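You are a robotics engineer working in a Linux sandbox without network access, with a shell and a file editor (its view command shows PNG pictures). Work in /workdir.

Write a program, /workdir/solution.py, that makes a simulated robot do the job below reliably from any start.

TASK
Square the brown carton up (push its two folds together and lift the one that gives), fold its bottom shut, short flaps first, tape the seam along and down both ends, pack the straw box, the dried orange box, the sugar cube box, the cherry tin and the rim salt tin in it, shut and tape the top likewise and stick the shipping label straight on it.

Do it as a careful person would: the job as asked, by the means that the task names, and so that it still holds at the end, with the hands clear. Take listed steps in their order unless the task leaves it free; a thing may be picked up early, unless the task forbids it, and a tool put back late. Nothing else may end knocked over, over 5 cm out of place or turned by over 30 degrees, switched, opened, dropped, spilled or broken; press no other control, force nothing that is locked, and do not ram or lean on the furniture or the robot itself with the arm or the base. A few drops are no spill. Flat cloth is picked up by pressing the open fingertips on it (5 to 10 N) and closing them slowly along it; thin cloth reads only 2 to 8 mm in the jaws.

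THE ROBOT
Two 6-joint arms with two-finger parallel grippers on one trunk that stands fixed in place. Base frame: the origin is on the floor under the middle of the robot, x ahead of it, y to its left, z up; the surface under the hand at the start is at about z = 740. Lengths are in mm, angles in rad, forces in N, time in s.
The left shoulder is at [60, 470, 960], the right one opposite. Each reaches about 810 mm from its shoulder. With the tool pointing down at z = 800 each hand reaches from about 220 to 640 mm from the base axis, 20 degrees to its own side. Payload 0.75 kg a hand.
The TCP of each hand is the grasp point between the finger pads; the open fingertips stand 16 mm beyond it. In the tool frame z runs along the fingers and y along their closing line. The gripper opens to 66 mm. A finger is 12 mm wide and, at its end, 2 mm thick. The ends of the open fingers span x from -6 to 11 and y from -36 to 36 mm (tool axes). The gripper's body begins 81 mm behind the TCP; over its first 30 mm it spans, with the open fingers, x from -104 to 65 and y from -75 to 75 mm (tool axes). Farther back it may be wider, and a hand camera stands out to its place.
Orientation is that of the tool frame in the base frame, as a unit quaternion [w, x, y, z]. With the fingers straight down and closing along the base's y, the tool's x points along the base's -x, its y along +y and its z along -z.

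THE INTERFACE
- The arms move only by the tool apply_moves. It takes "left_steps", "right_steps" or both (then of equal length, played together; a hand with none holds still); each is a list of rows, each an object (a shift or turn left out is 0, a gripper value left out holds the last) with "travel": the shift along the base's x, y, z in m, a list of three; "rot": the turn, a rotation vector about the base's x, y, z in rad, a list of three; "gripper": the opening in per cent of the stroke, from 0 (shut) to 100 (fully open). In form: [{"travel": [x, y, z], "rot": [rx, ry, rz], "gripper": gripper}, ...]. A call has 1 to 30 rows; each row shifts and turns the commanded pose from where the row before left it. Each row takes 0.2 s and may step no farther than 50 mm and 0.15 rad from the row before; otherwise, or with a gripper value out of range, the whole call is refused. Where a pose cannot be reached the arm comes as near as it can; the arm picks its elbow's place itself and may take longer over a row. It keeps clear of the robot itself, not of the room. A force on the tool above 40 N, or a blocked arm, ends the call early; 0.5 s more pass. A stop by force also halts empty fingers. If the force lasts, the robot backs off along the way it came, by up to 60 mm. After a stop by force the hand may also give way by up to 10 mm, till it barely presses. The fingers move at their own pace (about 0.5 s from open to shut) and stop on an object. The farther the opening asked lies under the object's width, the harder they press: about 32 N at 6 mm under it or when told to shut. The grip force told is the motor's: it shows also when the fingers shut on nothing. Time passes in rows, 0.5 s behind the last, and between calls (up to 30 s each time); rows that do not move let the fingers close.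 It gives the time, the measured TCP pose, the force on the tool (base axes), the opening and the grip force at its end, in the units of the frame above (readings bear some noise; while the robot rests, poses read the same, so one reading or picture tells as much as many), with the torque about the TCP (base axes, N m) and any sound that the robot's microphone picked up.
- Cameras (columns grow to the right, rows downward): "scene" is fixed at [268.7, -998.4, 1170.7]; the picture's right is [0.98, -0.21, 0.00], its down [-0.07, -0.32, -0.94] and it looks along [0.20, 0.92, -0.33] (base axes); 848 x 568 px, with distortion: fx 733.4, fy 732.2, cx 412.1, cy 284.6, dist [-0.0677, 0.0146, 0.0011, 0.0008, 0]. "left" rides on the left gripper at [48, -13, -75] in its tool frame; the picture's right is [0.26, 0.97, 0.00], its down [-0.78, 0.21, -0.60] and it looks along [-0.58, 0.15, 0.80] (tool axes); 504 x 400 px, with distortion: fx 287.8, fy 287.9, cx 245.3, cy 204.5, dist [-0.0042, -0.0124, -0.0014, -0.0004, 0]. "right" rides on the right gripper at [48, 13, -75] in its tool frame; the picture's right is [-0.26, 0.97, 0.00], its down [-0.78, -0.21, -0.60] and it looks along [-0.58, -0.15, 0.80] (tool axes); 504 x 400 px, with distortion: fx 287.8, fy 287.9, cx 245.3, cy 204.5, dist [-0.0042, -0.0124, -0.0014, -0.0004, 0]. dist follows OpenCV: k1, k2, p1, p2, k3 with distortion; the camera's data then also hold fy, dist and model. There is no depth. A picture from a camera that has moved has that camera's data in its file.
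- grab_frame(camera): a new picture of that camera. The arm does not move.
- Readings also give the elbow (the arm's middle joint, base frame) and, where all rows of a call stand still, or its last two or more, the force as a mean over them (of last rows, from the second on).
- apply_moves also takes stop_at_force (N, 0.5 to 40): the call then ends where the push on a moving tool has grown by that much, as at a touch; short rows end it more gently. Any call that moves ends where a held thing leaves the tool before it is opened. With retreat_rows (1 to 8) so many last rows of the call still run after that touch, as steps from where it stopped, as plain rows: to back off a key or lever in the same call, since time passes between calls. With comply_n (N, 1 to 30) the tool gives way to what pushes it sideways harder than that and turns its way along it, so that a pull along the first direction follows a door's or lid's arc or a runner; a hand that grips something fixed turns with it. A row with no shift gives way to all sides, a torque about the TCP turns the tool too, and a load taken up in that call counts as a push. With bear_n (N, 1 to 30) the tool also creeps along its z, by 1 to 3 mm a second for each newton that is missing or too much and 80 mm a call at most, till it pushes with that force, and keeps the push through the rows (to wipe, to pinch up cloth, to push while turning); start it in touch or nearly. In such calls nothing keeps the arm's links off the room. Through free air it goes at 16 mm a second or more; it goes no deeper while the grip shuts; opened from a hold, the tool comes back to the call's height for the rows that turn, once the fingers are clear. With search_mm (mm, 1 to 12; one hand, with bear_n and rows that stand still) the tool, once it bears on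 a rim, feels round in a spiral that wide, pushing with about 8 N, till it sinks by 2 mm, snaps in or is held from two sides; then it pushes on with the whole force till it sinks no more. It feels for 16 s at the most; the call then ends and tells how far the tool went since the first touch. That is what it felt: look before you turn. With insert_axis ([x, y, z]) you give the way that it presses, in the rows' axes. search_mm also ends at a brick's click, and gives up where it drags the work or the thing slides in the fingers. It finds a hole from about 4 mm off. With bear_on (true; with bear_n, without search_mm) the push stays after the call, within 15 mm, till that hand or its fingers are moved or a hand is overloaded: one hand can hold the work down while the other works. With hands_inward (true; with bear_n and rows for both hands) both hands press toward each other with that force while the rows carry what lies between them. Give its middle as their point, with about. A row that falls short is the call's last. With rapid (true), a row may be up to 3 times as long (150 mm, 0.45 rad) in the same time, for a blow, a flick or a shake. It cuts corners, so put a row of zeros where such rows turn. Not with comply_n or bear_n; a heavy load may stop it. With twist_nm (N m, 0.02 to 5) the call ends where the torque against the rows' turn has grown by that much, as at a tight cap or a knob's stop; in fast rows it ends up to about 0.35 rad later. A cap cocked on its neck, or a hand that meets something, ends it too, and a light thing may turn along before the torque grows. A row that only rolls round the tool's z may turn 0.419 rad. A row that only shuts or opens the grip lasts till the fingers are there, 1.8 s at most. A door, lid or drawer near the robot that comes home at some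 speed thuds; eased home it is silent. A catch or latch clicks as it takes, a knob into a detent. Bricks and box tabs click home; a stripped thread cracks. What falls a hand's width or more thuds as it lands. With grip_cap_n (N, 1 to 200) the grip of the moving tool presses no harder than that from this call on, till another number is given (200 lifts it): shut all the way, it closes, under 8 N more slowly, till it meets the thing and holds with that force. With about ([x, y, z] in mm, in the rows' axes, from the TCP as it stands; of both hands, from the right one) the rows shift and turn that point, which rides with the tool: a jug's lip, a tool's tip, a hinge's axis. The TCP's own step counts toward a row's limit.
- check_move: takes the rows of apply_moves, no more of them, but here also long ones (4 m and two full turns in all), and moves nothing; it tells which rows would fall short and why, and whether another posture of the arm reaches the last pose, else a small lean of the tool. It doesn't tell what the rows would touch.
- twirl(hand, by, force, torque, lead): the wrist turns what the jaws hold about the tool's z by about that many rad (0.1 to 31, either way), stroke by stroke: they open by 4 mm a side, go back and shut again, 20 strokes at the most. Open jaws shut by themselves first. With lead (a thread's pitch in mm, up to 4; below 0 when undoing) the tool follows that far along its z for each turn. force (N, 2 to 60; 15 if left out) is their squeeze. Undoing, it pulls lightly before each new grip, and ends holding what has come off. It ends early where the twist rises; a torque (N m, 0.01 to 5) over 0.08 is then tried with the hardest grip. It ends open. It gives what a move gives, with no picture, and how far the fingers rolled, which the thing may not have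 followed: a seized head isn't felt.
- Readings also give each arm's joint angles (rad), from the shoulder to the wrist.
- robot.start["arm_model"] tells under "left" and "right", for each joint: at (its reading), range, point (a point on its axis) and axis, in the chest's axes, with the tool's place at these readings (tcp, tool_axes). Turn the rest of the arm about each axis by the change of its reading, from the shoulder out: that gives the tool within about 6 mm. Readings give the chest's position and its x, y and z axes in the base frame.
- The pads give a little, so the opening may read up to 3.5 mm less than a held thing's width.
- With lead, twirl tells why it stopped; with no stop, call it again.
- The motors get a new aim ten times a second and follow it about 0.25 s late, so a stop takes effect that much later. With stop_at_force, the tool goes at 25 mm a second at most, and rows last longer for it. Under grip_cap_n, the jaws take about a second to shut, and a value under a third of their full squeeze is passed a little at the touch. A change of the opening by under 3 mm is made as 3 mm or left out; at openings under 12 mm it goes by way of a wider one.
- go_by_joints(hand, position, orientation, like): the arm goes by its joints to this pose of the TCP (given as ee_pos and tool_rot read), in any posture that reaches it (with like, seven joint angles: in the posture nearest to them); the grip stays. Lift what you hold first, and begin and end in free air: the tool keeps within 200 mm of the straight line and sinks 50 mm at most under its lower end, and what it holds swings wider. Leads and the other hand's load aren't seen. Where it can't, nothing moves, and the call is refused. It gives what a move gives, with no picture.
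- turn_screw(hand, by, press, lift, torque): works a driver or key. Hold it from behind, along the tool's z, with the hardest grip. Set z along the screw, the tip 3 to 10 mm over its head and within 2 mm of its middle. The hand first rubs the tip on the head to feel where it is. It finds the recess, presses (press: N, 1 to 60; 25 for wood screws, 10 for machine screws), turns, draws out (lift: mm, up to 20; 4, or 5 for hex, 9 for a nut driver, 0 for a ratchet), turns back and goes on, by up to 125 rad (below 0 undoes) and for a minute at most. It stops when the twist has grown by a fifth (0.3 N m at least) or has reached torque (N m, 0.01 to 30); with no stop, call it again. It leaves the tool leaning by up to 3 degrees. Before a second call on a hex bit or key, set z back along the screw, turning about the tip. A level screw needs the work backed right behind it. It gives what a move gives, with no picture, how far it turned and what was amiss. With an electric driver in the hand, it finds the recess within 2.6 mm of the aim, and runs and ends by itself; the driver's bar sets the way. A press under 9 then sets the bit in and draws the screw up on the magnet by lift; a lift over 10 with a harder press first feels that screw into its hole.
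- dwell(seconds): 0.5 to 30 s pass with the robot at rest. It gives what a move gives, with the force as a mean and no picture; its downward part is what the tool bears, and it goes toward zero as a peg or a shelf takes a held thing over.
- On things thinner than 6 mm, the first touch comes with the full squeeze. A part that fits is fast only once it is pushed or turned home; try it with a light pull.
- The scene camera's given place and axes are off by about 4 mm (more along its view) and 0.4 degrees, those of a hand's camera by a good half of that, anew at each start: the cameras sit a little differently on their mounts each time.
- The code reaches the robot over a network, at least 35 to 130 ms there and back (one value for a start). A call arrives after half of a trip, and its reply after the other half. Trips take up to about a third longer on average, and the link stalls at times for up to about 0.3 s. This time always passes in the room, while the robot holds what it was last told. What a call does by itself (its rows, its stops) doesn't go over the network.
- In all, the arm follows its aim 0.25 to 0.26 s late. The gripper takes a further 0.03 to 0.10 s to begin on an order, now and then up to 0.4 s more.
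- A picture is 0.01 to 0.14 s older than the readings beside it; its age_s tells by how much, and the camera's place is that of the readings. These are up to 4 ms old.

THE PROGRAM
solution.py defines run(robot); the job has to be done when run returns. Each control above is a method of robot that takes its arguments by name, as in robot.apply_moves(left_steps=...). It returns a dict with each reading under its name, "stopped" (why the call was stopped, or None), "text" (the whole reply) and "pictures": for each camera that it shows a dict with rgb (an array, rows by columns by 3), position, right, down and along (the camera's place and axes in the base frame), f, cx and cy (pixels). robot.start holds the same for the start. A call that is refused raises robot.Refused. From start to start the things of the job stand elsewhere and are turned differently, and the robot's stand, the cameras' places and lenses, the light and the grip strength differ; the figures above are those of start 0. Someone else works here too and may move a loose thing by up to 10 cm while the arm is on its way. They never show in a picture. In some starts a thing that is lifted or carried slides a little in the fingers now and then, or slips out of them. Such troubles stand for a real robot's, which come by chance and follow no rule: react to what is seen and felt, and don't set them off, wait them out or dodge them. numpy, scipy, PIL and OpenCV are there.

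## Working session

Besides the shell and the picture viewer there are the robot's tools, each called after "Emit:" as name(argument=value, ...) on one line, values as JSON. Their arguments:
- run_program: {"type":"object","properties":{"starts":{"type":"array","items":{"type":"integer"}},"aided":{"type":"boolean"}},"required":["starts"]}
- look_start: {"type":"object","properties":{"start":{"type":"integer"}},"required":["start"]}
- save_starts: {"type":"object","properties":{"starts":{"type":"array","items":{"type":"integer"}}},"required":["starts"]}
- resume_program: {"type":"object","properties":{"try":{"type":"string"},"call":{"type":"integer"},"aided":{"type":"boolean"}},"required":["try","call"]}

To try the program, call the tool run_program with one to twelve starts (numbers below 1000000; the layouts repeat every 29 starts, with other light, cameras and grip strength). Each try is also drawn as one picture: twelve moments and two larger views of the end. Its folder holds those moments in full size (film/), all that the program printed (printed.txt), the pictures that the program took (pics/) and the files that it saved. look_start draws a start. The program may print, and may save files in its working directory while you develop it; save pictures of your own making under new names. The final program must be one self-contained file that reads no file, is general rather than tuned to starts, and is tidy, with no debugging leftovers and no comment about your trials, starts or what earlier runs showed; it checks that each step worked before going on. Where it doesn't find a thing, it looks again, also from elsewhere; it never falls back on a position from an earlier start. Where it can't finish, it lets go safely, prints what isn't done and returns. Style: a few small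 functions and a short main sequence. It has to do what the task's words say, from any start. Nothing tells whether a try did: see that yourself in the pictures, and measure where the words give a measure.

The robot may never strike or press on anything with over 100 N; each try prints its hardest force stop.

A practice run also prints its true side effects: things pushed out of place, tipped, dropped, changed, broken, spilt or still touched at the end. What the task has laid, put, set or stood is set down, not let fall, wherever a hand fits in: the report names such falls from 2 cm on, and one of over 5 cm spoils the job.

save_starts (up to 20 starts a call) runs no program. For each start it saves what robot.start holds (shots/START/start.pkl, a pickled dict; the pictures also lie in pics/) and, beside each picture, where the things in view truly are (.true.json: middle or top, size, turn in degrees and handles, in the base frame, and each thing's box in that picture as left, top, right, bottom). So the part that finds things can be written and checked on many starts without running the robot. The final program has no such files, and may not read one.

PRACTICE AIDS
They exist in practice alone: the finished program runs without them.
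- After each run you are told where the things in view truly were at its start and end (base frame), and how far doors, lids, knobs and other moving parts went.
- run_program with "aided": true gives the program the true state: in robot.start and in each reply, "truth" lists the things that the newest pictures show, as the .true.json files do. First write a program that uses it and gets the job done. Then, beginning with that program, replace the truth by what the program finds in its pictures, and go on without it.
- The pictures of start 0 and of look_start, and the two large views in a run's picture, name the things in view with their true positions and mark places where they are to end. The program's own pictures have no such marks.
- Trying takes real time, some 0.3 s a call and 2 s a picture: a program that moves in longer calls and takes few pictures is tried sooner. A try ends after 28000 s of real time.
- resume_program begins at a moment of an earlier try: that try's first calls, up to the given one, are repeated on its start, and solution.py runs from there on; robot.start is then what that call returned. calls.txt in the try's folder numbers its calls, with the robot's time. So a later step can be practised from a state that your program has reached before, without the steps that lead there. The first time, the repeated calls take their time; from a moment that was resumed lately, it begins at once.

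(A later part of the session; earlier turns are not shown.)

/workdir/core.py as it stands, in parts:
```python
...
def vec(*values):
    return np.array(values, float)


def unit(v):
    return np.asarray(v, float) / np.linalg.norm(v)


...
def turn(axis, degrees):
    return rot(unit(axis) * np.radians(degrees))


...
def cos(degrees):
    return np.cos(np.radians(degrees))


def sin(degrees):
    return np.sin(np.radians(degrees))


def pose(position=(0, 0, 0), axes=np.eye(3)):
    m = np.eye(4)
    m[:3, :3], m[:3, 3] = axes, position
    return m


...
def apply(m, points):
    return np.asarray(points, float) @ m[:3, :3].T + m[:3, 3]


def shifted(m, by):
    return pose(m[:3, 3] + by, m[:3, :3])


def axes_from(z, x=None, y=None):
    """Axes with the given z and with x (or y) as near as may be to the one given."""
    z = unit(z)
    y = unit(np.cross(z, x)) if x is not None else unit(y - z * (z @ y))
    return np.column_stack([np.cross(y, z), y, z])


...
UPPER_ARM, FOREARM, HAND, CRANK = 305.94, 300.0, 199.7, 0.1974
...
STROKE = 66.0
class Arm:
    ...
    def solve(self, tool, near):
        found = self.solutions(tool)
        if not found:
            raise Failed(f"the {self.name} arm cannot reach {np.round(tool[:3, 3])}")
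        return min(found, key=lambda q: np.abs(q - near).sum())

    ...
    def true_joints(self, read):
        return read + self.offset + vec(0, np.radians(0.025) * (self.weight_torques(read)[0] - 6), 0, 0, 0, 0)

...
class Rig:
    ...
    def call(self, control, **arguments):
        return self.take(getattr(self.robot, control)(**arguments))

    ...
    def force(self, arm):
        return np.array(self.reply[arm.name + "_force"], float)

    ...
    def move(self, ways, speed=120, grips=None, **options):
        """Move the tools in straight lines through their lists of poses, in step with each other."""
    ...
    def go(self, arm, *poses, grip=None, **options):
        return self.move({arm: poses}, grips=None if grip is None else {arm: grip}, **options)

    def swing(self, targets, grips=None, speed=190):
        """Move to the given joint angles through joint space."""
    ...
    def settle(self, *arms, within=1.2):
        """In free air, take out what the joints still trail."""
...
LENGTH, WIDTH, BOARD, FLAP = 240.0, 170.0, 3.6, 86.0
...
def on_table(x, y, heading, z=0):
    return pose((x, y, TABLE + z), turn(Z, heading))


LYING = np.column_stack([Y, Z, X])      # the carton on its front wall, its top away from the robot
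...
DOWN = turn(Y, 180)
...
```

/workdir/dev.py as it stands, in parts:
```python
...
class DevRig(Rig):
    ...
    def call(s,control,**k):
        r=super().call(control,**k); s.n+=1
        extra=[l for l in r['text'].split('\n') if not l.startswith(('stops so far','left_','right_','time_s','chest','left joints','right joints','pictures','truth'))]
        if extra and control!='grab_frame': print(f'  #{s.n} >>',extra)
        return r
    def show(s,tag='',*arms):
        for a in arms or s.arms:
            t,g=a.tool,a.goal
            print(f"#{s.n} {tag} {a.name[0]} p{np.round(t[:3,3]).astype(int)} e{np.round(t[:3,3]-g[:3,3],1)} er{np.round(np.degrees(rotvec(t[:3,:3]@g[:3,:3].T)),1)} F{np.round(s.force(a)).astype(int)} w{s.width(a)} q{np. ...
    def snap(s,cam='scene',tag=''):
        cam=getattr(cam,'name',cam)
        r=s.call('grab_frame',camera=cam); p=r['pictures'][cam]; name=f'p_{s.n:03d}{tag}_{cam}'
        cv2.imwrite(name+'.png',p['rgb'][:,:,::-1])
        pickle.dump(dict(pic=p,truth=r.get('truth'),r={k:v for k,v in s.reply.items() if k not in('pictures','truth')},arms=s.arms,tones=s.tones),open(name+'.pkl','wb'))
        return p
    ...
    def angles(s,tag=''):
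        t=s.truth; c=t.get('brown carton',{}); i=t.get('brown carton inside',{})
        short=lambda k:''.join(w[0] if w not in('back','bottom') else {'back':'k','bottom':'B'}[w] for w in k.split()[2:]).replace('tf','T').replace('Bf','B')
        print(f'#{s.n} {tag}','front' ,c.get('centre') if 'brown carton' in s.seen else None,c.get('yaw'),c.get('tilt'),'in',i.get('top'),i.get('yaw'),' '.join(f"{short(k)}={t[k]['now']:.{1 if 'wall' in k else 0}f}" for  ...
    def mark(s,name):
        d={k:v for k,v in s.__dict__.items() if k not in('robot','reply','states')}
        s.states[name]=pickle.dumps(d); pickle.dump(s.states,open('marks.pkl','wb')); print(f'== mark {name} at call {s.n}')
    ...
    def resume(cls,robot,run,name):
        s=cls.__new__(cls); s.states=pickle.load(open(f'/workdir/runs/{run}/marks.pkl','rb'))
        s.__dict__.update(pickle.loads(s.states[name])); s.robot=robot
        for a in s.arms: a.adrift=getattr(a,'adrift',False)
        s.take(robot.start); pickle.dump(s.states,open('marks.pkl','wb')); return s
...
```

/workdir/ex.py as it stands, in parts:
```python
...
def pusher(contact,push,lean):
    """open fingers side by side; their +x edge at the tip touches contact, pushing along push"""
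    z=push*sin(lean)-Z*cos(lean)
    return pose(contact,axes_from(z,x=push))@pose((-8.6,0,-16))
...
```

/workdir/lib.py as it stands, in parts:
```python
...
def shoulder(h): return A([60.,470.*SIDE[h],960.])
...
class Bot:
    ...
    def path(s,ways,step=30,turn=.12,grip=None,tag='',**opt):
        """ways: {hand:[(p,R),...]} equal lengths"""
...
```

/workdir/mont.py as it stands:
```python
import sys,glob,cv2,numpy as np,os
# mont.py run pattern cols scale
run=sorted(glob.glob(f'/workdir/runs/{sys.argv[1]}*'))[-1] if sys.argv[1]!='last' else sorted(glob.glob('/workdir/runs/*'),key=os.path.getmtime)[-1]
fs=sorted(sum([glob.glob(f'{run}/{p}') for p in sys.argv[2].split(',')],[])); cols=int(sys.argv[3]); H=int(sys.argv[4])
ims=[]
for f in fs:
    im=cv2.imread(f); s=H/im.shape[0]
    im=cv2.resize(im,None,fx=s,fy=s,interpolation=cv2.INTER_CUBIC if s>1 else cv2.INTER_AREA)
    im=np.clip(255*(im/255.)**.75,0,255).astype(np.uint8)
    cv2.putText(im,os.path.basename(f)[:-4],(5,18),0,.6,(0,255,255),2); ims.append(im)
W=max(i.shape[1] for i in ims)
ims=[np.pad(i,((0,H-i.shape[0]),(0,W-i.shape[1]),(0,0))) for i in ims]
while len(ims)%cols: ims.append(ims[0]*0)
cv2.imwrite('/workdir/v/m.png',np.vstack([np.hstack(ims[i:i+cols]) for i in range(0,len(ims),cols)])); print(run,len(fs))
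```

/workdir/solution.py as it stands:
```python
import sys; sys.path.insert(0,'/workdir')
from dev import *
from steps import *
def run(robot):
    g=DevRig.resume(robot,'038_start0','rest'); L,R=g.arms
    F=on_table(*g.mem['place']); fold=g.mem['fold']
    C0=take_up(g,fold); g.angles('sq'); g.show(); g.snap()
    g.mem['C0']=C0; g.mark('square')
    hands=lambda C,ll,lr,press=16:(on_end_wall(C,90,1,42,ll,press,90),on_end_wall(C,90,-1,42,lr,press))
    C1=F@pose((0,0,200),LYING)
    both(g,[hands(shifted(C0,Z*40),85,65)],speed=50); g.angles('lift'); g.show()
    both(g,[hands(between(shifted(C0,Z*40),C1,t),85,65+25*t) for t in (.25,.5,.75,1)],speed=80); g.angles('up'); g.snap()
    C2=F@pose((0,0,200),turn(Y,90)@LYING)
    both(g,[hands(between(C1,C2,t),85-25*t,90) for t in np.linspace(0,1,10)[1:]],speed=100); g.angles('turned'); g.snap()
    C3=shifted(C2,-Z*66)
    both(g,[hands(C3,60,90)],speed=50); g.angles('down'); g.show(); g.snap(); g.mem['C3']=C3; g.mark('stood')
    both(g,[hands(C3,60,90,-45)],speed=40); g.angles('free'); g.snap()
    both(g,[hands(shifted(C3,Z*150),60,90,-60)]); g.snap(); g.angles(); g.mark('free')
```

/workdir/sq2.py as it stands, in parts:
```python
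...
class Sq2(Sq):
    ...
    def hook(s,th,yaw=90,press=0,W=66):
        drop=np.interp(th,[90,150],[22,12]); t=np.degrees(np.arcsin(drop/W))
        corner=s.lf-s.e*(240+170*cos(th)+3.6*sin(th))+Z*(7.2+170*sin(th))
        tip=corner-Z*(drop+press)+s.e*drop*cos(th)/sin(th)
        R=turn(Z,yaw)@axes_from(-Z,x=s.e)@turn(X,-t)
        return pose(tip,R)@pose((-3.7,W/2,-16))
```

```bash
cd /workdir && ls runs/039_start0 runs/039_start0/film && cat runs/039_start0/printed.txt | cut -c1-260 && python mont.py 039 'p_*.png' 3 380
```

```text
runs/039_start0:
calls.txt
film
film.png
marks.pkl
p_061_scene.pkl
p_061_scene.png
p_064_scene.pkl
p_064_scene.png
p_066_scene.pkl
p_066_scene.png
p_068_scene.pkl
p_068_scene.png
p_070_scene.pkl
p_070_scene.png
p_072_scene.pkl
p_072_scene.png
pics
printed.txt
solution.py

runs/039_start0/film:
00_87s.png
01_96s.png
02_103s.png
03_114s.png
04_123s.png
05_130s.png
06_134s.png
07_138s.png
08_145s.png
09_149s.png
10_152s.png
11_152s.png
#53  front None -90.0 0 in [429.0, 22.0, 828.0] -91.0 lw=33.1 rw=33.1
#54  front None -90.0 0 in [430.0, 18.0, 828.0] -91.0 lw=46.0 rw=46.0
#54  l p[482 124 789] e[2.8 0.4 5. ] er[-0.3 -0.4  0.3] F[ 1  0 -1] w65.9 q[0.5 0.8 1.5 0.9 0.8 1.4]
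#54  r p[ 479 -240  843] e[ 0.5 -1.7  1.9] er[-0.4 -0.4 -0. ] F[ 0 -2 -6] w65.9 q[0.5 0.6 1.5 0.  1.1 2.1]
#55  front None -90.0 0 in [429.0, -34.0, 829.0] -91.0 lw=67.2 rw=67.2
#55  l p[482  87 798] e[2.4 1.4 2.2] er[-0.3 -0.4  0.3] F[-8  7  4] w65.9 q[0.5 0.8 1.5 1.1 0.8 1.3]
#55  r p[ 479 -238  886] e[ 0.7 -2.5  0.2] er[-0.3 -0.1  0. ] F[ 0 -2 -6] w65.9 q[0.5 0.5 1.4 0.  1.2 2.1]
#56  front None -90.0 0 in [429.0, -127.0, 829.0] -90.0 lw=101.4 rw=101.4
#56  l p[480  24 798] e[0.4 1.8 0.4] er[-0.  -0.1 -0. ] F[-8  8  4] w65.9 q[0.6 0.9 1.3 1.3 0.8 1.2]
#56  r p[ 481 -232  903] e[ 2.6 -3.9  4. ] er[-0.2 -0.6 -0. ] F[-11  -8  -1] w65.9 q[0.5 0.5 1.4 0.  1.3 2.1]
#59 roll front None -90.0 0 in [443.0, -127.0, 831.0] -91.0 lw=101.0 rw=101.0
#60 sq front None -90.0 0 in [456.0, -122.0, 829.0] -92.0 lw=89.9 rw=89.9
#60  l p[502  17 867] e[17.7 17.4 -4. ] er[0.2 0.4 2.3] F[ 0 16 -7] w65.9 q[ 0.5  1.   1.4  2.1  1.1 -0.9]
#60  r p[ 483 -266  869] e[  4.6 -15.9  -2.2] er[-0.6 -0.  -1.5] F[  2 -12   3] w65.9 q[0.1 0.6 1.8 1.3 1.2 0.9]
== mark square at call 61
#62 lift front [498.0, -123.0, 779.0] -92.0 1 in [455.0, -122.0, 866.0] -92.0 lw=89.8 rB=1 rw=89.8
#62  l p[500  17 904] e[16.1 16.9 -6.4] er[0.6 0.8 2.2] F[11  9 -8] w65.9 q[ 0.5  0.9  1.4  2.1  1.1 -0.8]
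#62  r p[ 482 -266  907] e[  3.2 -15.9  -3. ] er[-0.7  0.5 -1.6] F[  1 -12  -6] w65.9 q[0.  0.5 1.8 1.3 1.2 0.9]
#63 up front [499.0, -51.0, 855.0] -92.0 1 in [455.0, -49.0, 942.0] -92.0 lw=88.9 rB=1 rw=88.9
#65 turned front [349.0, -33.0, 755.0] -50.0 6 in [319.0, -70.0, 840.0] -50.0 rw=39.1
#67 down front [349.0, -33.0, 755.0] -50.0 6 in [320.0, -69.0, 841.0] -50.0 rw=24.2
#67  l p[521  74 877] e[-0.4  0.3  2.1] er[-0.1  0.1 -0. ] F[2 0 4] w65.9 q[0.4 0.8 1.3 1.3 1.  1.3]
#67  r p[ 518 -178  877] e[ 1.1 -2.   2.5] er[ 0.  -0.6  0. ] F[-9 -2  5] w65.9 q[0.2 0.9 1.5 1.8 1.5 2.2]
== mark stood at call 68
#69 free front [349.0, -33.0, 755.0] -50.0 6 in [321.0, -69.0, 841.0] -50.0 rw=23.2
#72  front [349.0, -33.0, 755.0] -50.0 6 in [321.0, -69.0, 841.0] -50.0 rw=23.2
== mark free at call 72
/workdir/runs/039_start0 6
```

View /workdir/v/m.png

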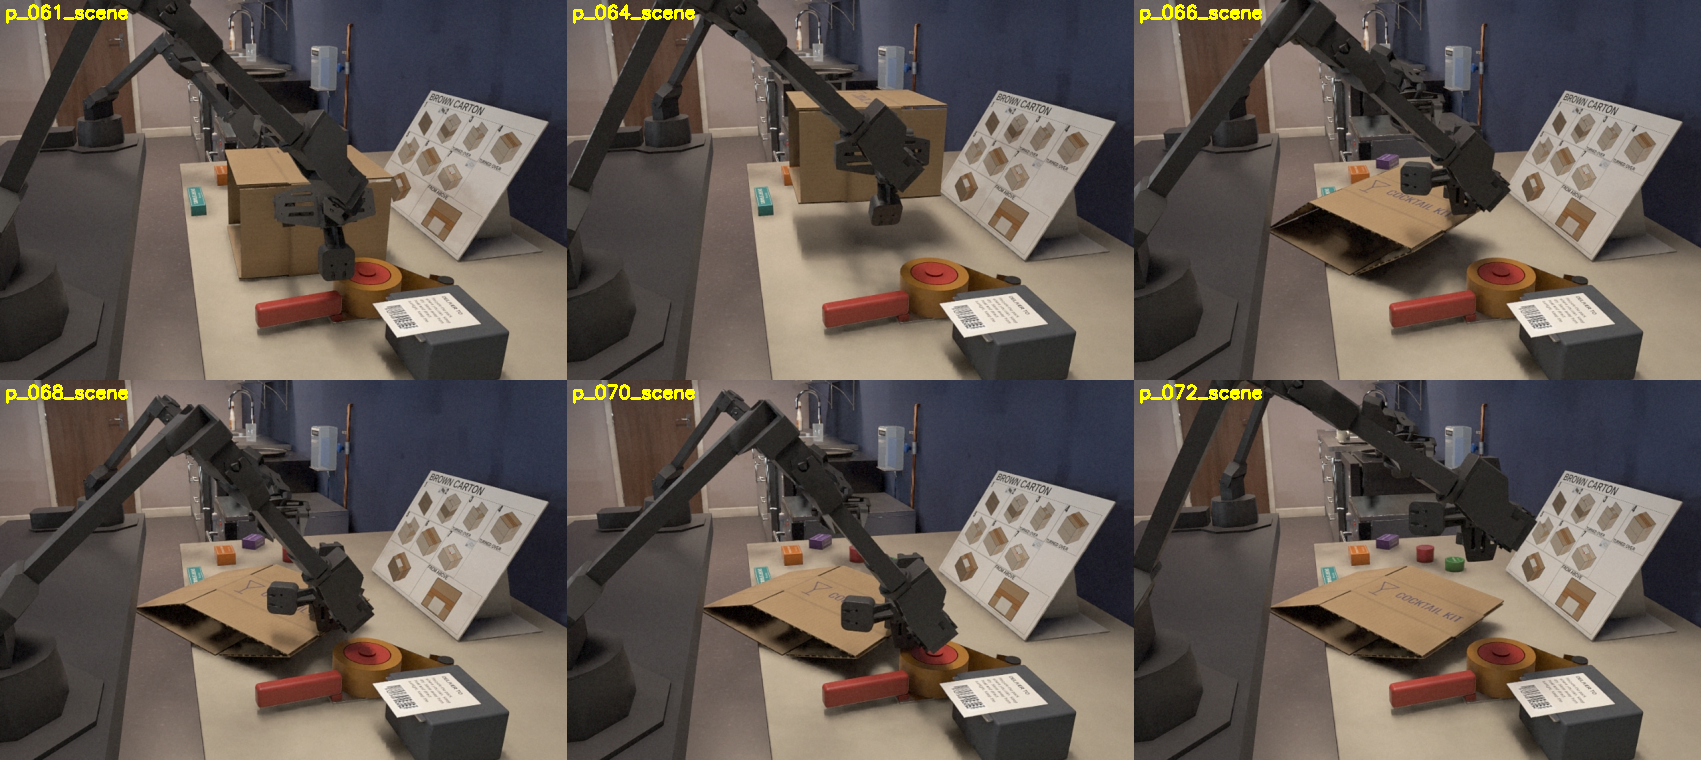

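View /workdir/start0/pics/000_scene.png

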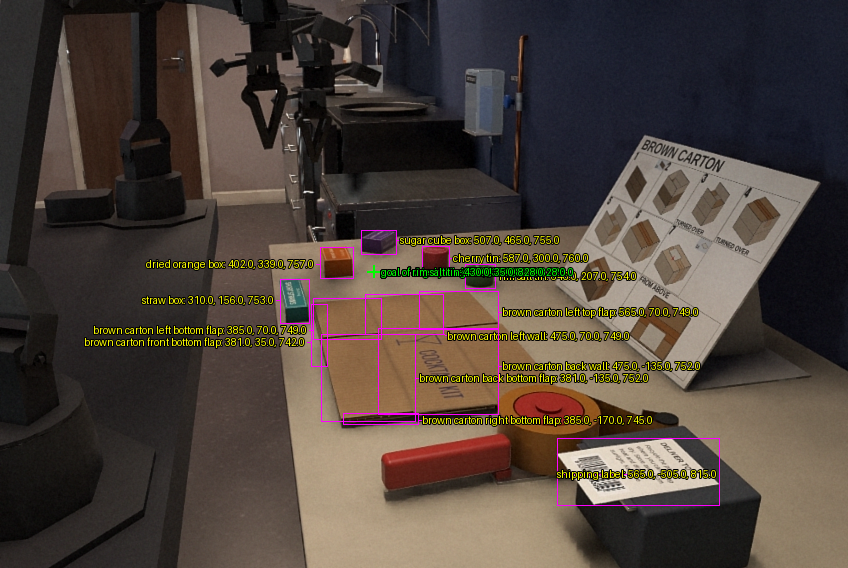

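```bash
cd /workdir && cat sq2.py gun.py && cat runs/028_start0/solution.py && cut -c1-220 runs/028_start0/printed.txt | tail -25
```

```text
from ex import *
class Sq2(Sq):
    def lp(s,th,d,up=0):
        lean=np.interp(th,[30,90,130],[24,42,70]); return pusher(s.lf-s.e*d+Z*(2+up+10*sin(lean)),-s.e,lean)
    def rp(s,th,d):
        lean=np.interp(th,[2,70,120],[0,4,25]); below=np.interp(th,[2,50,90],[8,8,20])
        fold=s.lf-s.e*(240+170*cos(th)+3.6*sin(th))+Z*(3.6+170*sin(th))
        return pusher(fold-Z*below+s.e*(d-1+below*min(0,cos(th))),s.e,lean)
    def to(s,th,tag='',speed=60):
        L,R=s.g.arms; ths=np.linspace(s.last,th,6)[1:]; s.last=th; d=lambda t:np.interp(t,[25,45],[s.D,1])
        s.g.move({L:[s.lp(t,d(t)) for t in ths],R:[s.rp(t,d(t)) for t in ths]},speed=speed); s.st(f'{tag}{th} span{(L.tool-R.tool)[:3,3]@s.e:.1f}')
    def hook(s,th,yaw=90,press=0,W=66):
        drop=np.interp(th,[90,150],[22,12]); t=np.degrees(np.arcsin(drop/W))
        corner=s.lf-s.e*(240+170*cos(th)+3.6*sin(th))+Z*(7.2+170*sin(th))
        tip=corner-Z*(drop+press)+s.e*drop*cos(th)/sin(th)
        R=turn(Z,yaw)@axes_from(-Z,x=s.e)@turn(X,-t)
        return pose(tip,R)@pose((-3.7,W/2,-16))
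from ex import *
ROLLER=vec(142,-50,0)
def gun_at(roller,s,psi):
    u=-Z*cos(psi)-s*sin(psi); w=np.cross(Z,s)
    return pose(roller,axes_from(w,x=u))@pose(-ROLLER)
def take_gun(g,G,u=-44,lean=0):
    R=g.right; H=pose((u,-17,-2),turn(Y,-lean)@DOWN); t=G@H
    g.swing({R:R.solve(shifted(t,Z*150),R.q)},{R:44}); g.go(R,shifted(t,Z*40)); g.settle(R); g.go(R,t,speed=50); g.settle(R); g.grip(R,0); g.show('grip',R)
    g.go(R,shifted(t,Z*30),speed=40); g.show('lift',R)
    return H
def gs(g,tag=''):
    t=g.truth['red tape gun']; print(g.n,tag,'gun',t['centre'],t['yaw'],t['tilt'],t.get('handles'),'red tape gun' in g.seen,[k for k in g.seen if 'tape' in k and 'gun' not in k])
import sys; sys.path.insert(0,'/workdir')
from sq2 import *
def run(robot):
    g=DevRig.resume(robot,'012_start0','survey'); L,R=g.arms
    F=on_table(*g.mem['place']); s=Sq2(g,F); s.start()
    for t in (10,16,25,45,70): s.to(t)
    lf0=s.lf.copy()
    g.move({L:[s.lp(75,1,10)],R:[s.rp(75,1)]})
    s.lf=lf0-s.e*130
    g.move({L:[s.lp(88,1,12)],R:[s.rp(88,1)]},speed=70); s.st('88')
    g.go(R,shifted(s.hook(88,0,-6),-F[:3,0]*33-s.e*4),shifted(s.hook(88,45,-6),-F[:3,0]*15-s.e*3),s.hook(88,90,-6),speed=90); s.st('hook')
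    g.go(R,s.hook(90,90,4),speed=40); s.st('press'); g.snap()
    g.go(L,shifted(L.goal,s.e*20+Z*30),shifted(L.goal,s.e*120+Z*200)); s.st('left away')
    g.mem['lf']=s.lf; g.mark('hook')
    last=90
    for top in (110,125,140,152):
        g.go(R,*[s.hook(t,90,4) for t in np.linspace(last,top,6)[1:]],speed=70); s.st(f'top{top}'); g.snap()
        back=top-62
        g.go(R,*[s.hook(t,90,np.interp(t,[back,90],[-8,4]) if back<90 else 4) for t in np.linspace(top,max(back,70),8)[1:]],speed=70); s.st(f'back'); last=max(back,70)
    g.go(R,shifted(R.goal,Z*40-s.e*10),speed=40); s.st('free'); g.snap(); g.angles()
50 down eL [-2.  0.  2.] eR [2. 1. 1.] F [-6.  5.  7.] [-4. -1.  3.] 2.0 [430.0, 35.0, 828.0]
52 press eL [ 8. 23.  1.] eR [  8. -27.  -2.] F [-18.  29.  15.] [ -8. -22.  -1.] 5.3 [438.0, 33.0, 829.0]
53 10 span432.5 eL [ 8. 23.  0.] eR [  9. -27.  -4.] F [-15.  27.  15.] [  0. -18.  -5.] 8.9 [438.0, 32.0, 829.0]
54 16 span428.4 eL [ 8. 23.  1.] eR [  9. -27.  -3.] F [-15.  27.  14.] [ -0. -19.  -3.] 15.2 [438.0, 32.0, 829.0]
55 25 span417.9 eL [ 9. 23.  1.] eR [  9. -25.   2.] F [-12.  26.  14.] [ -3. -18.   0.] 26.1 [438.0, 32.0, 829.0]
56 45 span394.0 eL [2. 2. 1.] eR [ 2. -5. -1.] F [10. -3. -6.] [-1. -4. -6.] 41.5 [432.0, 36.0, 832.0]
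57 70 span335.2 eL [2. 4. 2.] eR [ 2. -5.  4.] F [2. 3. 3.] [-12. -12.   1.] 68.4 [432.0, 35.0, 831.0]
59 88 eL [ 1.  4. -1.] eR [ 2. -1.  6.] F [-10.   9.   3.] [9. 3. 1.] 90.6 [432.0, -99.0, 837.0]
61 hook eL [ 1.  2. -2.] eR [ 0. -2.  0.] F [-7.  6.  3.] [-12.  -7.  -2.] 92.8 [443.0, -109.0, 836.0]
62 press eL [ 1.  2. -2.] eR [ 3. -1.  6.] F [-6.  7.  1.] [-0. -2.  6.] 96.0 [445.0, -110.0, 836.0]
64 left away eL [1. 1. 0.] eR [ 1. -0.  3.] F [-0. -1. -6.] [-5. -5.  3.] 91.2 [443.0, -100.0, 828.0]
== mark hook at call 64
65 top110 eL [1. 0. 2.] eR [-0.  2.  9.] F [ 1. -2. -5.] [-11.  -6.   4.] 103.5 [445.0, -79.0, 828.0]
67 back eL [1. 1. 4.] eR [ 0.  0. -0.] F [ 2. -2. -5.] [12.  5. -0.] 38.8 [446.0, -34.0, 828.0]
68 top125 eL [1. 1. 5.] eR [-0. -1.  0.] F [ 4. -1. -3.] [-11.  -8.  -1.] 38.8 [446.0, -34.0, 828.0]
70 back eL [1. 1. 6.] eR [-0.  0.  1.] F [ 5. -2. -3.] [12.  5. -0.] 38.8 [446.0, -34.0, 828.0]
71 top140 eL [1. 1. 7.] eR [-0. -1.  1.] F [ 5. -2. -2.] [-13. -11.  -1.] 33.5 [448.0, -20.0, 828.0]
73 back eL [1. 1. 7.] eR [-0.  0.  1.] F [ 5. -2. -1.] [11.  6. -1.] 32.2 [447.0, -20.0, 828.0]
74 top152 eL [1. 1. 8.] eR [-1. -1.  4.] F [ 4. -2. -2.] [-12. -12.   2.] 23.4 [450.0, 0.0, 828.0]
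76 back eL [2. 1. 9.] eR [-2.  1.  2.] F [ 3. -2. -2.] [13.  6. -1.] 23.3 [450.0, 0.0, 828.0]
77 free eL [2. 1. 9.] eR [-1.  1.  0.] F [ 4. -2. -2.] [-1.  1. -6.] 23.3 [450.0, 0.0, 828.0]
#78  front None -91.0 0 in [450.0, 0.0, 828.0] -91.0 lw=23.3 rw=23.3
```

```bash
cd /workdir && cat > solution.py <<'EOF'
import sys; sys.path.insert(0,'/workdir')
from sq2 import *
def run(robot):
    g=DevRig.resume(robot,'028_start0','hook'); L,R=g.arms
    F=on_table(*g.mem['place']); s=Sq2(g,F); s.lf=g.mem['lf']
    def top(th,press): return pose(s.lf-s.e*(90+170*cos(th))+F[:3,0]*12+Z*(7.2+170*sin(th)-press+16),axes_from(-Z,x=-s.e))
    g.go(L,top(100,-30)); g.settle(L)
    g.go(R,*[s.hook(t,90,4) for t in (95,100,105,110)],speed=70); g.angles('hook')
    g.go(L,top(104,4),speed=40); g.angles('pressed'); g.show()
    g.go(R,shifted(R.goal,Z*30-s.e*20),shifted(R.goal,Z*120-s.e*120)); g.angles('right away'); g.snap()
    last=104
    for mx in (135,150,160,168):
        g.go(L,*[top(t,4) for t in np.linspace(last,mx,10)[1:]],speed=70); g.angles(f'max{mx}'); g.show('',L); g.snap()
        last=np.interp(mx,(135,168),(104,95))
        g.go(L,*[top(t,3) for t in np.linspace(mx,last,10)[1:]],speed=70); g.angles('back')
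    g.go(L,top(95,-3),top(90,-20),speed=30); g.angles('free'); g.call('dwell',seconds=10); g.snap(); g.angles('later')
EOF
```

```text
(no output)
```

Emit:
run_program(starts=[])

```text
refused: 1 to 12 whole numbers below 1000000
```

Emit:
resume_program(try="028_start0", call=64, aided=true)

```text
start 0: the program crashed; ended at 130 s after 0 calls; force stops 0; side effects: kit carton right is still touched; kit carton back is still touched; picture: runs/040_start0/film.png
truly, at the start (base frame, mm): brown carton middle [475.0, 35.0, 742.0], turned -90.0 degrees; straw box middle [310.0, 156.0, 753.0], turned -89.0 degrees; brown carton inside top [430.0, 35.0, 828.0], turned -90.0 degrees; dried orange box middle [402.0, 339.0, 757.0], turned -90.0 degrees; sugar cube box middle [507.0, 465.0, 755.0], turned -127.0 degrees; cherry tin middle [587.0, 300.0, 760.0], turned 159.0 degrees; rim salt tin middle [646.0, 207.0, 754.0], turned -94.0 degrees; shipping label middle [565.0, -505.0, 815.0], turned -90.0 degrees; brown carton left bottom flap middle [385.0, 70.0, 749.0], turned to 0.0 degrees (shut 90.0, open 0.0); brown carton left wall middle [475.0, 70.0, 749.0], turned to 2.0 degrees (shut 90.0, open 0.0); brown carton front bottom flap middle [381.0, 35.0, 742.0], turned to 0.0 degrees (shut 90.0, open 0.0); brown carton back bottom flap middle [381.0, -135.0, 752.0], turned to 0.0 degrees (shut 90.0, open 0.0); brown carton right bottom flap middle [385.0, -170.0, 745.0], turned to -0.0 degrees (shut 90.0, open 0.0); brown carton left top flap middle [565.0, 70.0, 749.0], turned to 0.0 degrees (shut 90.0, open 0.0); brown carton back wall middle [475.0, -135.0, 752.0], turned to 178.0 degrees (shut 90.0, open 0.0); brown carton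 front top flap middle [569.0, 35.0, 742.0], turned to 0.0 degrees (shut 90.0, open 0.0)
truly, at the end (base frame, mm): brown carton middle [488.0, -97.0, 742.0], turned -85.0 degrees; straw box middle [310.0, 156.0, 753.0], turned -89.0 degrees; shipping label middle [565.0, -505.0, 815.0], turned -90.0 degrees; brown carton right wall middle [498.0, -216.0, 829.0], turned to 91.2 degrees (shut 90.0, open 0.0); brown carton back wall middle [487.0, -93.0, 915.0], turned to 88.8 degrees (shut 90.0, open 0.0); brown carton right bottom flap middle [408.0, -224.0, 828.0], turned to -0.0 degrees (shut 90.0, open 0.0); brown carton back bottom flap middle [394.0, -101.0, 915.0], turned to 0.0 degrees (shut 90.0, open 0.0); brown carton right top flap middle [588.0, -208.0, 829.0], turned to -0.0 degrees (shut 90.0, open 0.0); brown carton back top flap middle [581.0, -85.0, 915.0], turned to 0.0 degrees (shut 90.0, open 0.0); brown carton left wall middle [477.0, 27.0, 829.0], turned to 91.2 degrees (shut 90.0, open 0.0); brown carton left top flap middle [567.0, 34.0, 829.0], turned to 0.0 degrees (shut 90.0, open 0.0); brown carton left bottom flap middle [387.0, 19.0, 829.0], turned to 0.0 degrees (shut 90.0, open 0.0); brown carton front bottom flap middle [394.0, -105.0, 742.0], turned to 0.6 degrees (shut 90.0, open 0.0); brown carton front top flap middle [581.0, -88.0, 742.0], turned to 0.3 degrees (shut 90.0, open 0.0); red tape gun middle [514.0, -363.0, 769.0], turned 5.0 degrees; label feeder middle [591.0, -505.0, 777.0], turned -90.0 degrees
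truly, parts that move: brown carton left bottom flap turns from 90 (shut) to 0 (open) degrees: 0 at the start, 0 to 0 on the way, 0 at the end; brown carton left wall turns from 90 (shut) to 0 (open) degrees: 2 at the start, 2 to 91.2 on the way, 91.2 at the end; brown carton front bottom flap turns from 90 (shut) to 0 (open) degrees: 0 at the start, 0 to 0.6 on the way, 0.6 at the end; brown carton back bottom flap turns from 90 (shut) to 0 (open) degrees: 0 at the start, 0 to 0 on the way, 0 at the end; brown carton right bottom flap turns from 90 (shut) to 0 (open) degrees: -0 at the start, -0 to -0 on the way, -0 at the end; brown carton left top flap turns from 90 (shut) to 0 (open) degrees: 0 at the start, 0 to 0 on the way, 0 at the end; brown carton back wall turns from 90 (shut) to 0 (open) degrees: 178 at the start, 88.8 to 178 on the way, 88.8 at the end; brown carton front top flap turns from 90 (shut) to 0 (open) degrees: 0 at the start, 0 to 0.3 on the way, 0.3 at the end
Traceback (most recent call last):
  File "solution.py", line 7, in run
    g.go(L,top(100,-30)); g.settle(L)
    ~~~~^^^^^^^^^^^^^^^^
  File "/workdir/core.py", line 262, in go
    return self.move({arm: poses}, grips=None if grip is None else {arm: grip}, **options)
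           ~~~~~~~~~^^^^^^^^^^^^^^^^^^^^^^^^^^^^^^^^^^^^^^^^^^^^^^^^^^^^^^^^^^^^^^^^^^^^^^
  File "/workdir/core.py", line 258, in move
    tracks[arm].append(arm.solve(between(start, end, (i + 1) / count), tracks[arm][-1]))
                       ~~~~~~~~~^^^^^^^^^^^^^^^^^^^^^^^^^^^^^^^^^^^^^^^^^^^^^^^^^^^^^^^
  File "/workdir/core.py", line 143, in solve
    raise Failed(f"the {self.name} arm cannot reach {np.round(tool[:3, 3])}")
core.Failed: the left arm cannot reach [488.  22. 963.]
```

```bash
cd /workdir && python - <<'EOF'
s=open('solution.py').read()
s=s.replace("return pose(s.lf-s.e*(90+170*cos(th))+F[:3,0]*12+Z*(7.2+170*sin(th)-press+16),axes_from(-Z,x=-s.e))","return pusher(s.lf-s.e*(70+170*cos(th))+F[:3,0]*8+Z*(7.2+170*sin(th)-press+6),-s.e,40)")
s=s.replace("g.go(L,top(100,-30))","g.go(L,shifted(top(100,-40),s.e*100),top(100,-30))")
open('solution.py','w').write(s)
EOF
grep -n "^def pusher" -A4 ex.py
```

```text
2:def pusher(contact,push,lean):
3-    """open fingers side by side; their +x edge at the tip touches contact, pushing along push"""
4-    z=push*sin(lean)-Z*cos(lean)
5-    return pose(contact,axes_from(z,x=push))@pose((-8.6,0,-16))
6-class Sq:
```

Emit:
resume_program(try="028_start0", call=64, aided=true)

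```text
start 0: the program ran to its end; ended at 182 s after 22 calls; force stops 0; side effects: none; picture: runs/041_start0/film.png
truly, at the start (base frame, mm): brown carton middle [475.0, 35.0, 742.0], turned -90.0 degrees; straw box middle [310.0, 156.0, 753.0], turned -89.0 degrees; brown carton inside top [430.0, 35.0, 828.0], turned -90.0 degrees; dried orange box middle [402.0, 339.0, 757.0], turned -90.0 degrees; sugar cube box middle [507.0, 465.0, 755.0], turned -127.0 degrees; cherry tin middle [587.0, 300.0, 760.0], turned 159.0 degrees; rim salt tin middle [646.0, 207.0, 754.0], turned -94.0 degrees; shipping label middle [565.0, -505.0, 815.0], turned -90.0 degrees; brown carton left bottom flap middle [385.0, 70.0, 749.0], turned to 0.0 degrees (shut 90.0, open 0.0); brown carton left wall middle [475.0, 70.0, 749.0], turned to 2.0 degrees (shut 90.0, open 0.0); brown carton front bottom flap middle [381.0, 35.0, 742.0], turned to 0.0 degrees (shut 90.0, open 0.0); brown carton back bottom flap middle [381.0, -135.0, 752.0], turned to 0.0 degrees (shut 90.0, open 0.0); brown carton right bottom flap middle [385.0, -170.0, 745.0], turned to -0.0 degrees (shut 90.0, open 0.0); brown carton left top flap middle [565.0, 70.0, 749.0], turned to 0.0 degrees (shut 90.0, open 0.0); brown carton back wall middle [475.0, -135.0, 752.0], turned to 178.0 degrees (shut 90.0, open 0.0); brown carton front top flap middle [569.0, 35.0, 742.0], turned to 0.0 degrees (shut 90.0, open 0.0)
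truly, at the end (base frame, mm): brown carton middle [490.0, -145.0, 742.0], turned -90.0 degrees; straw box middle [310.0, 156.0, 753.0], turned -89.0 degrees; dried orange box middle [402.0, 339.0, 757.0], turned -90.0 degrees; rim salt tin middle [646.0, 207.0, 754.0], turned -94.0 degrees; shipping label middle [565.0, -505.0, 815.0], turned -90.0 degrees; brown carton back wall middle [490.0, -137.0, 915.0], turned to 87.4 degrees (shut 90.0, open 0.0); brown carton left wall middle [489.0, -19.0, 829.0], turned to 92.6 degrees (shut 90.0, open 0.0); brown carton back bottom flap middle [396.0, -137.0, 915.0], turned to 0.0 degrees (shut 90.0, open 0.0); brown carton left bottom flap middle [399.0, -19.0, 829.0], turned to -0.0 degrees (shut 90.0, open 0.0); brown carton back top flap middle [584.0, -136.0, 915.0], turned to 0.0 degrees (shut 90.0, open 0.0); brown carton left top flap middle [579.0, -19.0, 829.0], turned to -0.0 degrees (shut 90.0, open 0.0); brown carton right wall middle [491.0, -263.0, 829.0], turned to 92.6 degrees (shut 90.0, open 0.0); brown carton right bottom flap middle [401.0, -263.0, 828.0], turned to 0.0 degrees (shut 90.0, open 0.0); brown carton right top flap middle [581.0, -262.0, 828.0], turned to 0.0 degrees (shut 90.0, open 0.0); brown carton front bottom flap middle [396.0, -145.0, 742.0], turned to 0.5 degrees (shut 90.0, open 0.0); red tape gun middle [514.0, -363.0, 769.0], turned 5.0 degrees
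truly, parts that move: brown carton left bottom flap turns from 90 (shut) to 0 (open) degrees: 0 at the start, 0 to 0 on the way, -0 at the end; brown carton left wall turns from 90 (shut) to 0 (open) degrees: 2 at the start, 2 to 135 on the way, 92.6 at the end; brown carton front bottom flap turns from 90 (shut) to 0 (open) degrees: 0 at the start, 0 to 0.6 on the way, 0.5 at the end; brown carton back bottom flap turns from 90 (shut) to 0 (open) degrees: 0 at the start, 0 to 0 on the way, 0 at the end; brown carton right bottom flap turns from 90 (shut) to 0 (open) degrees: -0 at the start, -0 to -0 on the way, 0 at the end; brown carton left top flap turns from 90 (shut) to 0 (open) degrees: 0 at the start, 0 to 0 on the way, -0 at the end; brown carton back wall turns from 90 (shut) to 0 (open) degrees: 178 at the start, 45 to 178 on the way, 87.4 at the end; brown carton front top flap turns from 90 (shut) to 0 (open) degrees: 0 at the start, 0 to 0.3 on the way, 0.3 at the end
#68 hook front [490.0, -77.0, 742.0] -86.0 0 in [443.0, -100.0, 828.0] -85.0 lw=103.9 rw=103.9
#69 pressed front [490.0, -77.0, 742.0] -86.0 0 in [443.0, -100.0, 828.0] -85.0 lw=104.1 rw=104.1
#69  l p[486   9 927] e[-1.  -2.   5.7] er[-0.7  0.2  0.2] F[12 -8  4] w65.9 q[0.7 0.8 1.  0.7 1.  2. ]
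#69  r p[ 483 -140  917] e[0.3 2.1 7.7] er[ 0.8 -0.3 -0.2] F[-10  -7   4] w65.9 q[0.6 0.6 1.3 0.3 1.2 0.5]
#70 right away front [490.0, -77.0, 742.0] -86.0 0 in [443.0, -100.0, 828.0] -85.0 lw=104.1 rw=104.1
#72 max135 front [494.0, -80.0, 744.0] -86.0 1 in [443.0, -100.0, 828.0] -85.0 lw=135.0 rw=135.0
#72  l p[485  87 881] e[-2.3 -3.2  4.9] er[-0.4  0.1 -0.1] F[10 -6  2] w65.9 q[0.5 0.6 1.4 0.8 0.9 1.7]
#74 back front [493.0, -82.0, 742.0] -87.0 0 in [447.0, -85.0, 829.0] -87.0 lw=104.8 rw=104.8
#75 max150 front [491.0, -92.0, 803.0] -88.0 31 in [445.0, -49.0, 878.0] -88.0 lw=135.0 rw=135.0
#75  l p[488 118 844] e[-0.   1.1  3.3] er[-0.1 -0.1  0.3] F[3 0 4] w65.9 q[0.5 0.7 1.5 0.9 0.9 1.5]
#77 back front [491.0, -110.0, 742.0] -88.0 0 in [445.0, -49.0, 878.0] -88.0 lw=101.4 rw=101.4
#78 max160 front [490.0, -103.0, 816.0] -89.0 38 in [444.0, -51.0, 884.0] -89.0 lw=134.9 rw=134.9
#78  l p[487 129 816] e[-0.6 -0.6  2.1] er[ 0.  -0.1 -0.2] F[2 0 4] w65.9 q[0.5 0.7 1.5 0.9 0.8 1.4]
#80 back front [491.0, -130.0, 742.0] -89.0 0 in [446.0, -131.0, 829.0] -89.0 lw=98.6 rw=98.6
#81 max168 front [491.0, -111.0, 823.0] -89.0 42 in [446.0, -131.0, 829.0] -89.0 lw=134.4 rw=134.4
#81  l p[488 136 794] e[0.3 0.1 2.2] er[ 0.1 -0.1  0.2] F[1 0 3] w65.9 q[0.4 0.7 1.5 1.  0.8 1.3]
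#83 back front [490.0, -145.0, 742.0] -90.0 0 in [445.0, -145.0, 828.0] -90.0 lw=96.5 rw=96.5
#84 free front [490.0, -145.0, 742.0] -90.0 0 in [445.0, -145.0, 828.0] -90.0 lw=92.7 rw=92.7
#86 later front [490.0, -145.0, 742.0] -90.0 0 in [445.0, -145.0, 828.0] -90.0 lw=92.6 rw=92.6
```

```bash
cd /workdir
cat > steps.py <<'EOF'
from core import *


# ---------------------------------------------------------------- squaring the carton and standing it up

def pusher(contact, push, lean, up=Z):
    """The open fingers side by side, their tips at contact, leaning from -up towards push."""
    axes = axes_from(push * sin(lean) - up * cos(lean), x=push * cos(lean) + up * sin(lean))
    return pose(contact, axes) @ pose((-np.interp(lean, (80, 100), (8.6, -1.2)), 0, -16))


def outward(arm, point):
    """The level direction from the arm's shoulder to a point."""
    return unit((point - arm.shoulder) * (1, 1, 0))


def presser(arm, contact, lean):
    """The open fingertips on a level face, leaning away from the shoulder."""
    return pusher(contact, outward(arm, contact), lean) @ pose(X * 9.8)


def on_end_wall(carton, side, lean, press=0, roll=90, across=0, height=0):
    """The fingers on a short wall: in line with the carton's height, or across it with a roll of 90."""
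    contact = vec(side * (LENGTH / 2 + BOARD - press), across, height)
    return carton @ pusher(contact, -side * X, lean, Y * cos(roll) - Z * sin(roll))


def at_left_fold(fold, square, press):
    return fold @ pusher(vec(0, -press, np.interp(square, (25, 45), (6, 12))), -Y, np.interp(square, (30, 100), (24, 46)))


def right_fold(square):
    return vec(0, -LENGTH - WIDTH * cos(square) - BOARD * sin(square), BOARD + WIDTH * sin(square))


def at_right_fold(fold, square, press):
    below = np.interp(square, (25, 90), (8, 30))
    return fold @ pusher(right_fold(square) + Y * press, Y, 0) @ pose((-0.2 * below, 0, below))


def astride_right_fold(fold, square, press, hover, lean=25):
    """One finger behind the right fold and the other over the wall on top."""
    drop = STROKE * sin(lean) - hover
    tip = right_fold(square) + vec(0, press + drop * min(cos(square) / sin(square), sin(lean) / cos(lean)), BOARD - drop)
    return fold @ pose(tip, turn(X, lean) @ DOWN) @ pose((-3.7, STROKE / 2, -16))


def on_upper_wall(arm, fold, square, press):
    return presser(arm, apply(fold, (0, -120 - WIDTH * cos(square), 2 * BOARD + WIDTH * sin(square) - press)), 50)


def both(rig, pairs, **options):
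    return rig.move(dict(zip(rig.arms, zip(*pairs))), **options)


def stretch(arm, tool):
    return np.linalg.norm(apply(tool, -Z * HAND) - arm.shoulder)


def break_folds(rig, fold):
    """Push the folds together while lifting the right one, then let the carton sink back."""
    def hands(square, press):
        return at_left_fold(fold, square, press), at_right_fold(fold, square, press)

    wide = hands(2, -7)
    rig.swing({arm: arm.solve(shifted(tool, Z * 120), arm.q) for arm, tool in zip(rig.arms, wide)})
    both(rig, [[shifted(tool, Z * 15) for tool in wide]])
    rig.settle(*rig.arms)
    both(rig, [wide], speed=50)
    both(rig, [hands(*stage) for stage in ((2, 8), (6, 25), (10, 25))], speed=25); rig.angles('10'); rig.show()
    both(rig, [hands(square, 25) for square in (15, 20, 25)], speed=40); rig.angles('25'); rig.show()
    both(rig, [hands(a, np.interp(a, (25, 45), (25, 3))) for a in range(30, 66, 5)], speed=70); rig.angles('open')
    both(rig, [hands(a, -5) for a in range(60, 19, -5)], speed=70); rig.angles('rest')


def overbend(rig, fold):
    """Take the carton past square, so far that it springs back to square."""
    def strain(slide):
        moved = fold @ pose(-Y * slide)
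        return max(stretch(rig.left, on_upper_wall(rig.left, moved, 100, 0)),
                   stretch(rig.right, astride_right_fold(moved, 100, 0, 0)))

    def hands(square):
        moved = fold @ pose(-Y * slide * np.interp(cos(square), (0, cos(35)), (1, 0)))
        return at_left_fold(moved, square, 2), astride_right_fold(moved, square, 2, 8)

    slide = min(range(30, 171, 10), key=strain)
    behind = astride_right_fold(fold, 22, -12, 12)
    rig.go(rig.right, shifted(rig.right.goal, Z * 40 - fold[:3, 1] * 15), shifted(behind, Z * 40), behind)
    both(rig, [hands(a) for a in range(25, 66, 5)], speed=70); rig.angles('65'); rig.snap()
    both(rig, [hands(a) for a in range(70, 101, 5)], speed=70); rig.angles('100')
    fold = fold @ pose(-Y * slide)
    rig.go(rig.right, astride_right_fold(fold, 100, 2, -5), speed=40); rig.angles('held'); rig.show()
    above = on_upper_wall(rig.left, fold, 100, -25)
    rig.go(rig.left, shifted(rig.left.goal, fold[:3, 1] * 60 + Z * 60), shifted(above, fold[:3, 1] * 200), above); rig.angles('left off')
    rig.go(rig.left, on_upper_wall(rig.left, fold, 100, 5), speed=40); rig.snap()
    rig.go(rig.right, shifted(rig.right.goal, Z * 20 - fold[:3, 1] * 20), shifted(rig.right.goal, Z * 80 - fold[:3, 1] * 120)); rig.angles('right off')
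    rig.go(rig.left, *(on_upper_wall(rig.left, fold, a, 5) for a in range(105, 136, 5)), speed=70); rig.angles('135'); rig.show('',rig.left)
    rig.go(rig.left, *(on_upper_wall(rig.left, fold, a, 4) for a in range(130, 89, -5)), speed=70); rig.angles('90')
    rig.go(rig.left, on_upper_wall(rig.left, fold, 90, -30), speed=40); rig.angles('free')
    return fold @ pose((0, -LENGTH / 2, BOARD + WIDTH / 2), LYING)
EOF
python - <<'EOF'
s=open('/workdir/dev.py').read()
s=s.replace("        extra=[l for l","""        if control=='apply_moves':
            with open('load.pkl','ab') as f: pickle.dump([(a.name,a.q,a.true_joints(a.read),a.slack,s.force(a),np.array(r[a.name+'_wrist_torque'])) for a in s.arms],f)
        extra=[l for l""")
open('/workdir/dev.py','w').write(s)
EOF
cat > solution.py <<'EOF'
import sys; sys.path.insert(0,'/workdir')
from dev import *
from steps import *
def run(robot):
    g=DevRig.resume(robot,'012_start0','survey'); L,R=g.arms
    F=on_table(*g.mem['place']); fold=F@pose(Y*205)
    break_folds(g,fold); g.mark('rest')
    C=overbend(g,fold); print(C[:3,3]); g.mem['C0']=C; g.snap(); g.angles(); g.mark('square')
EOF
```

```text
(no output)
```

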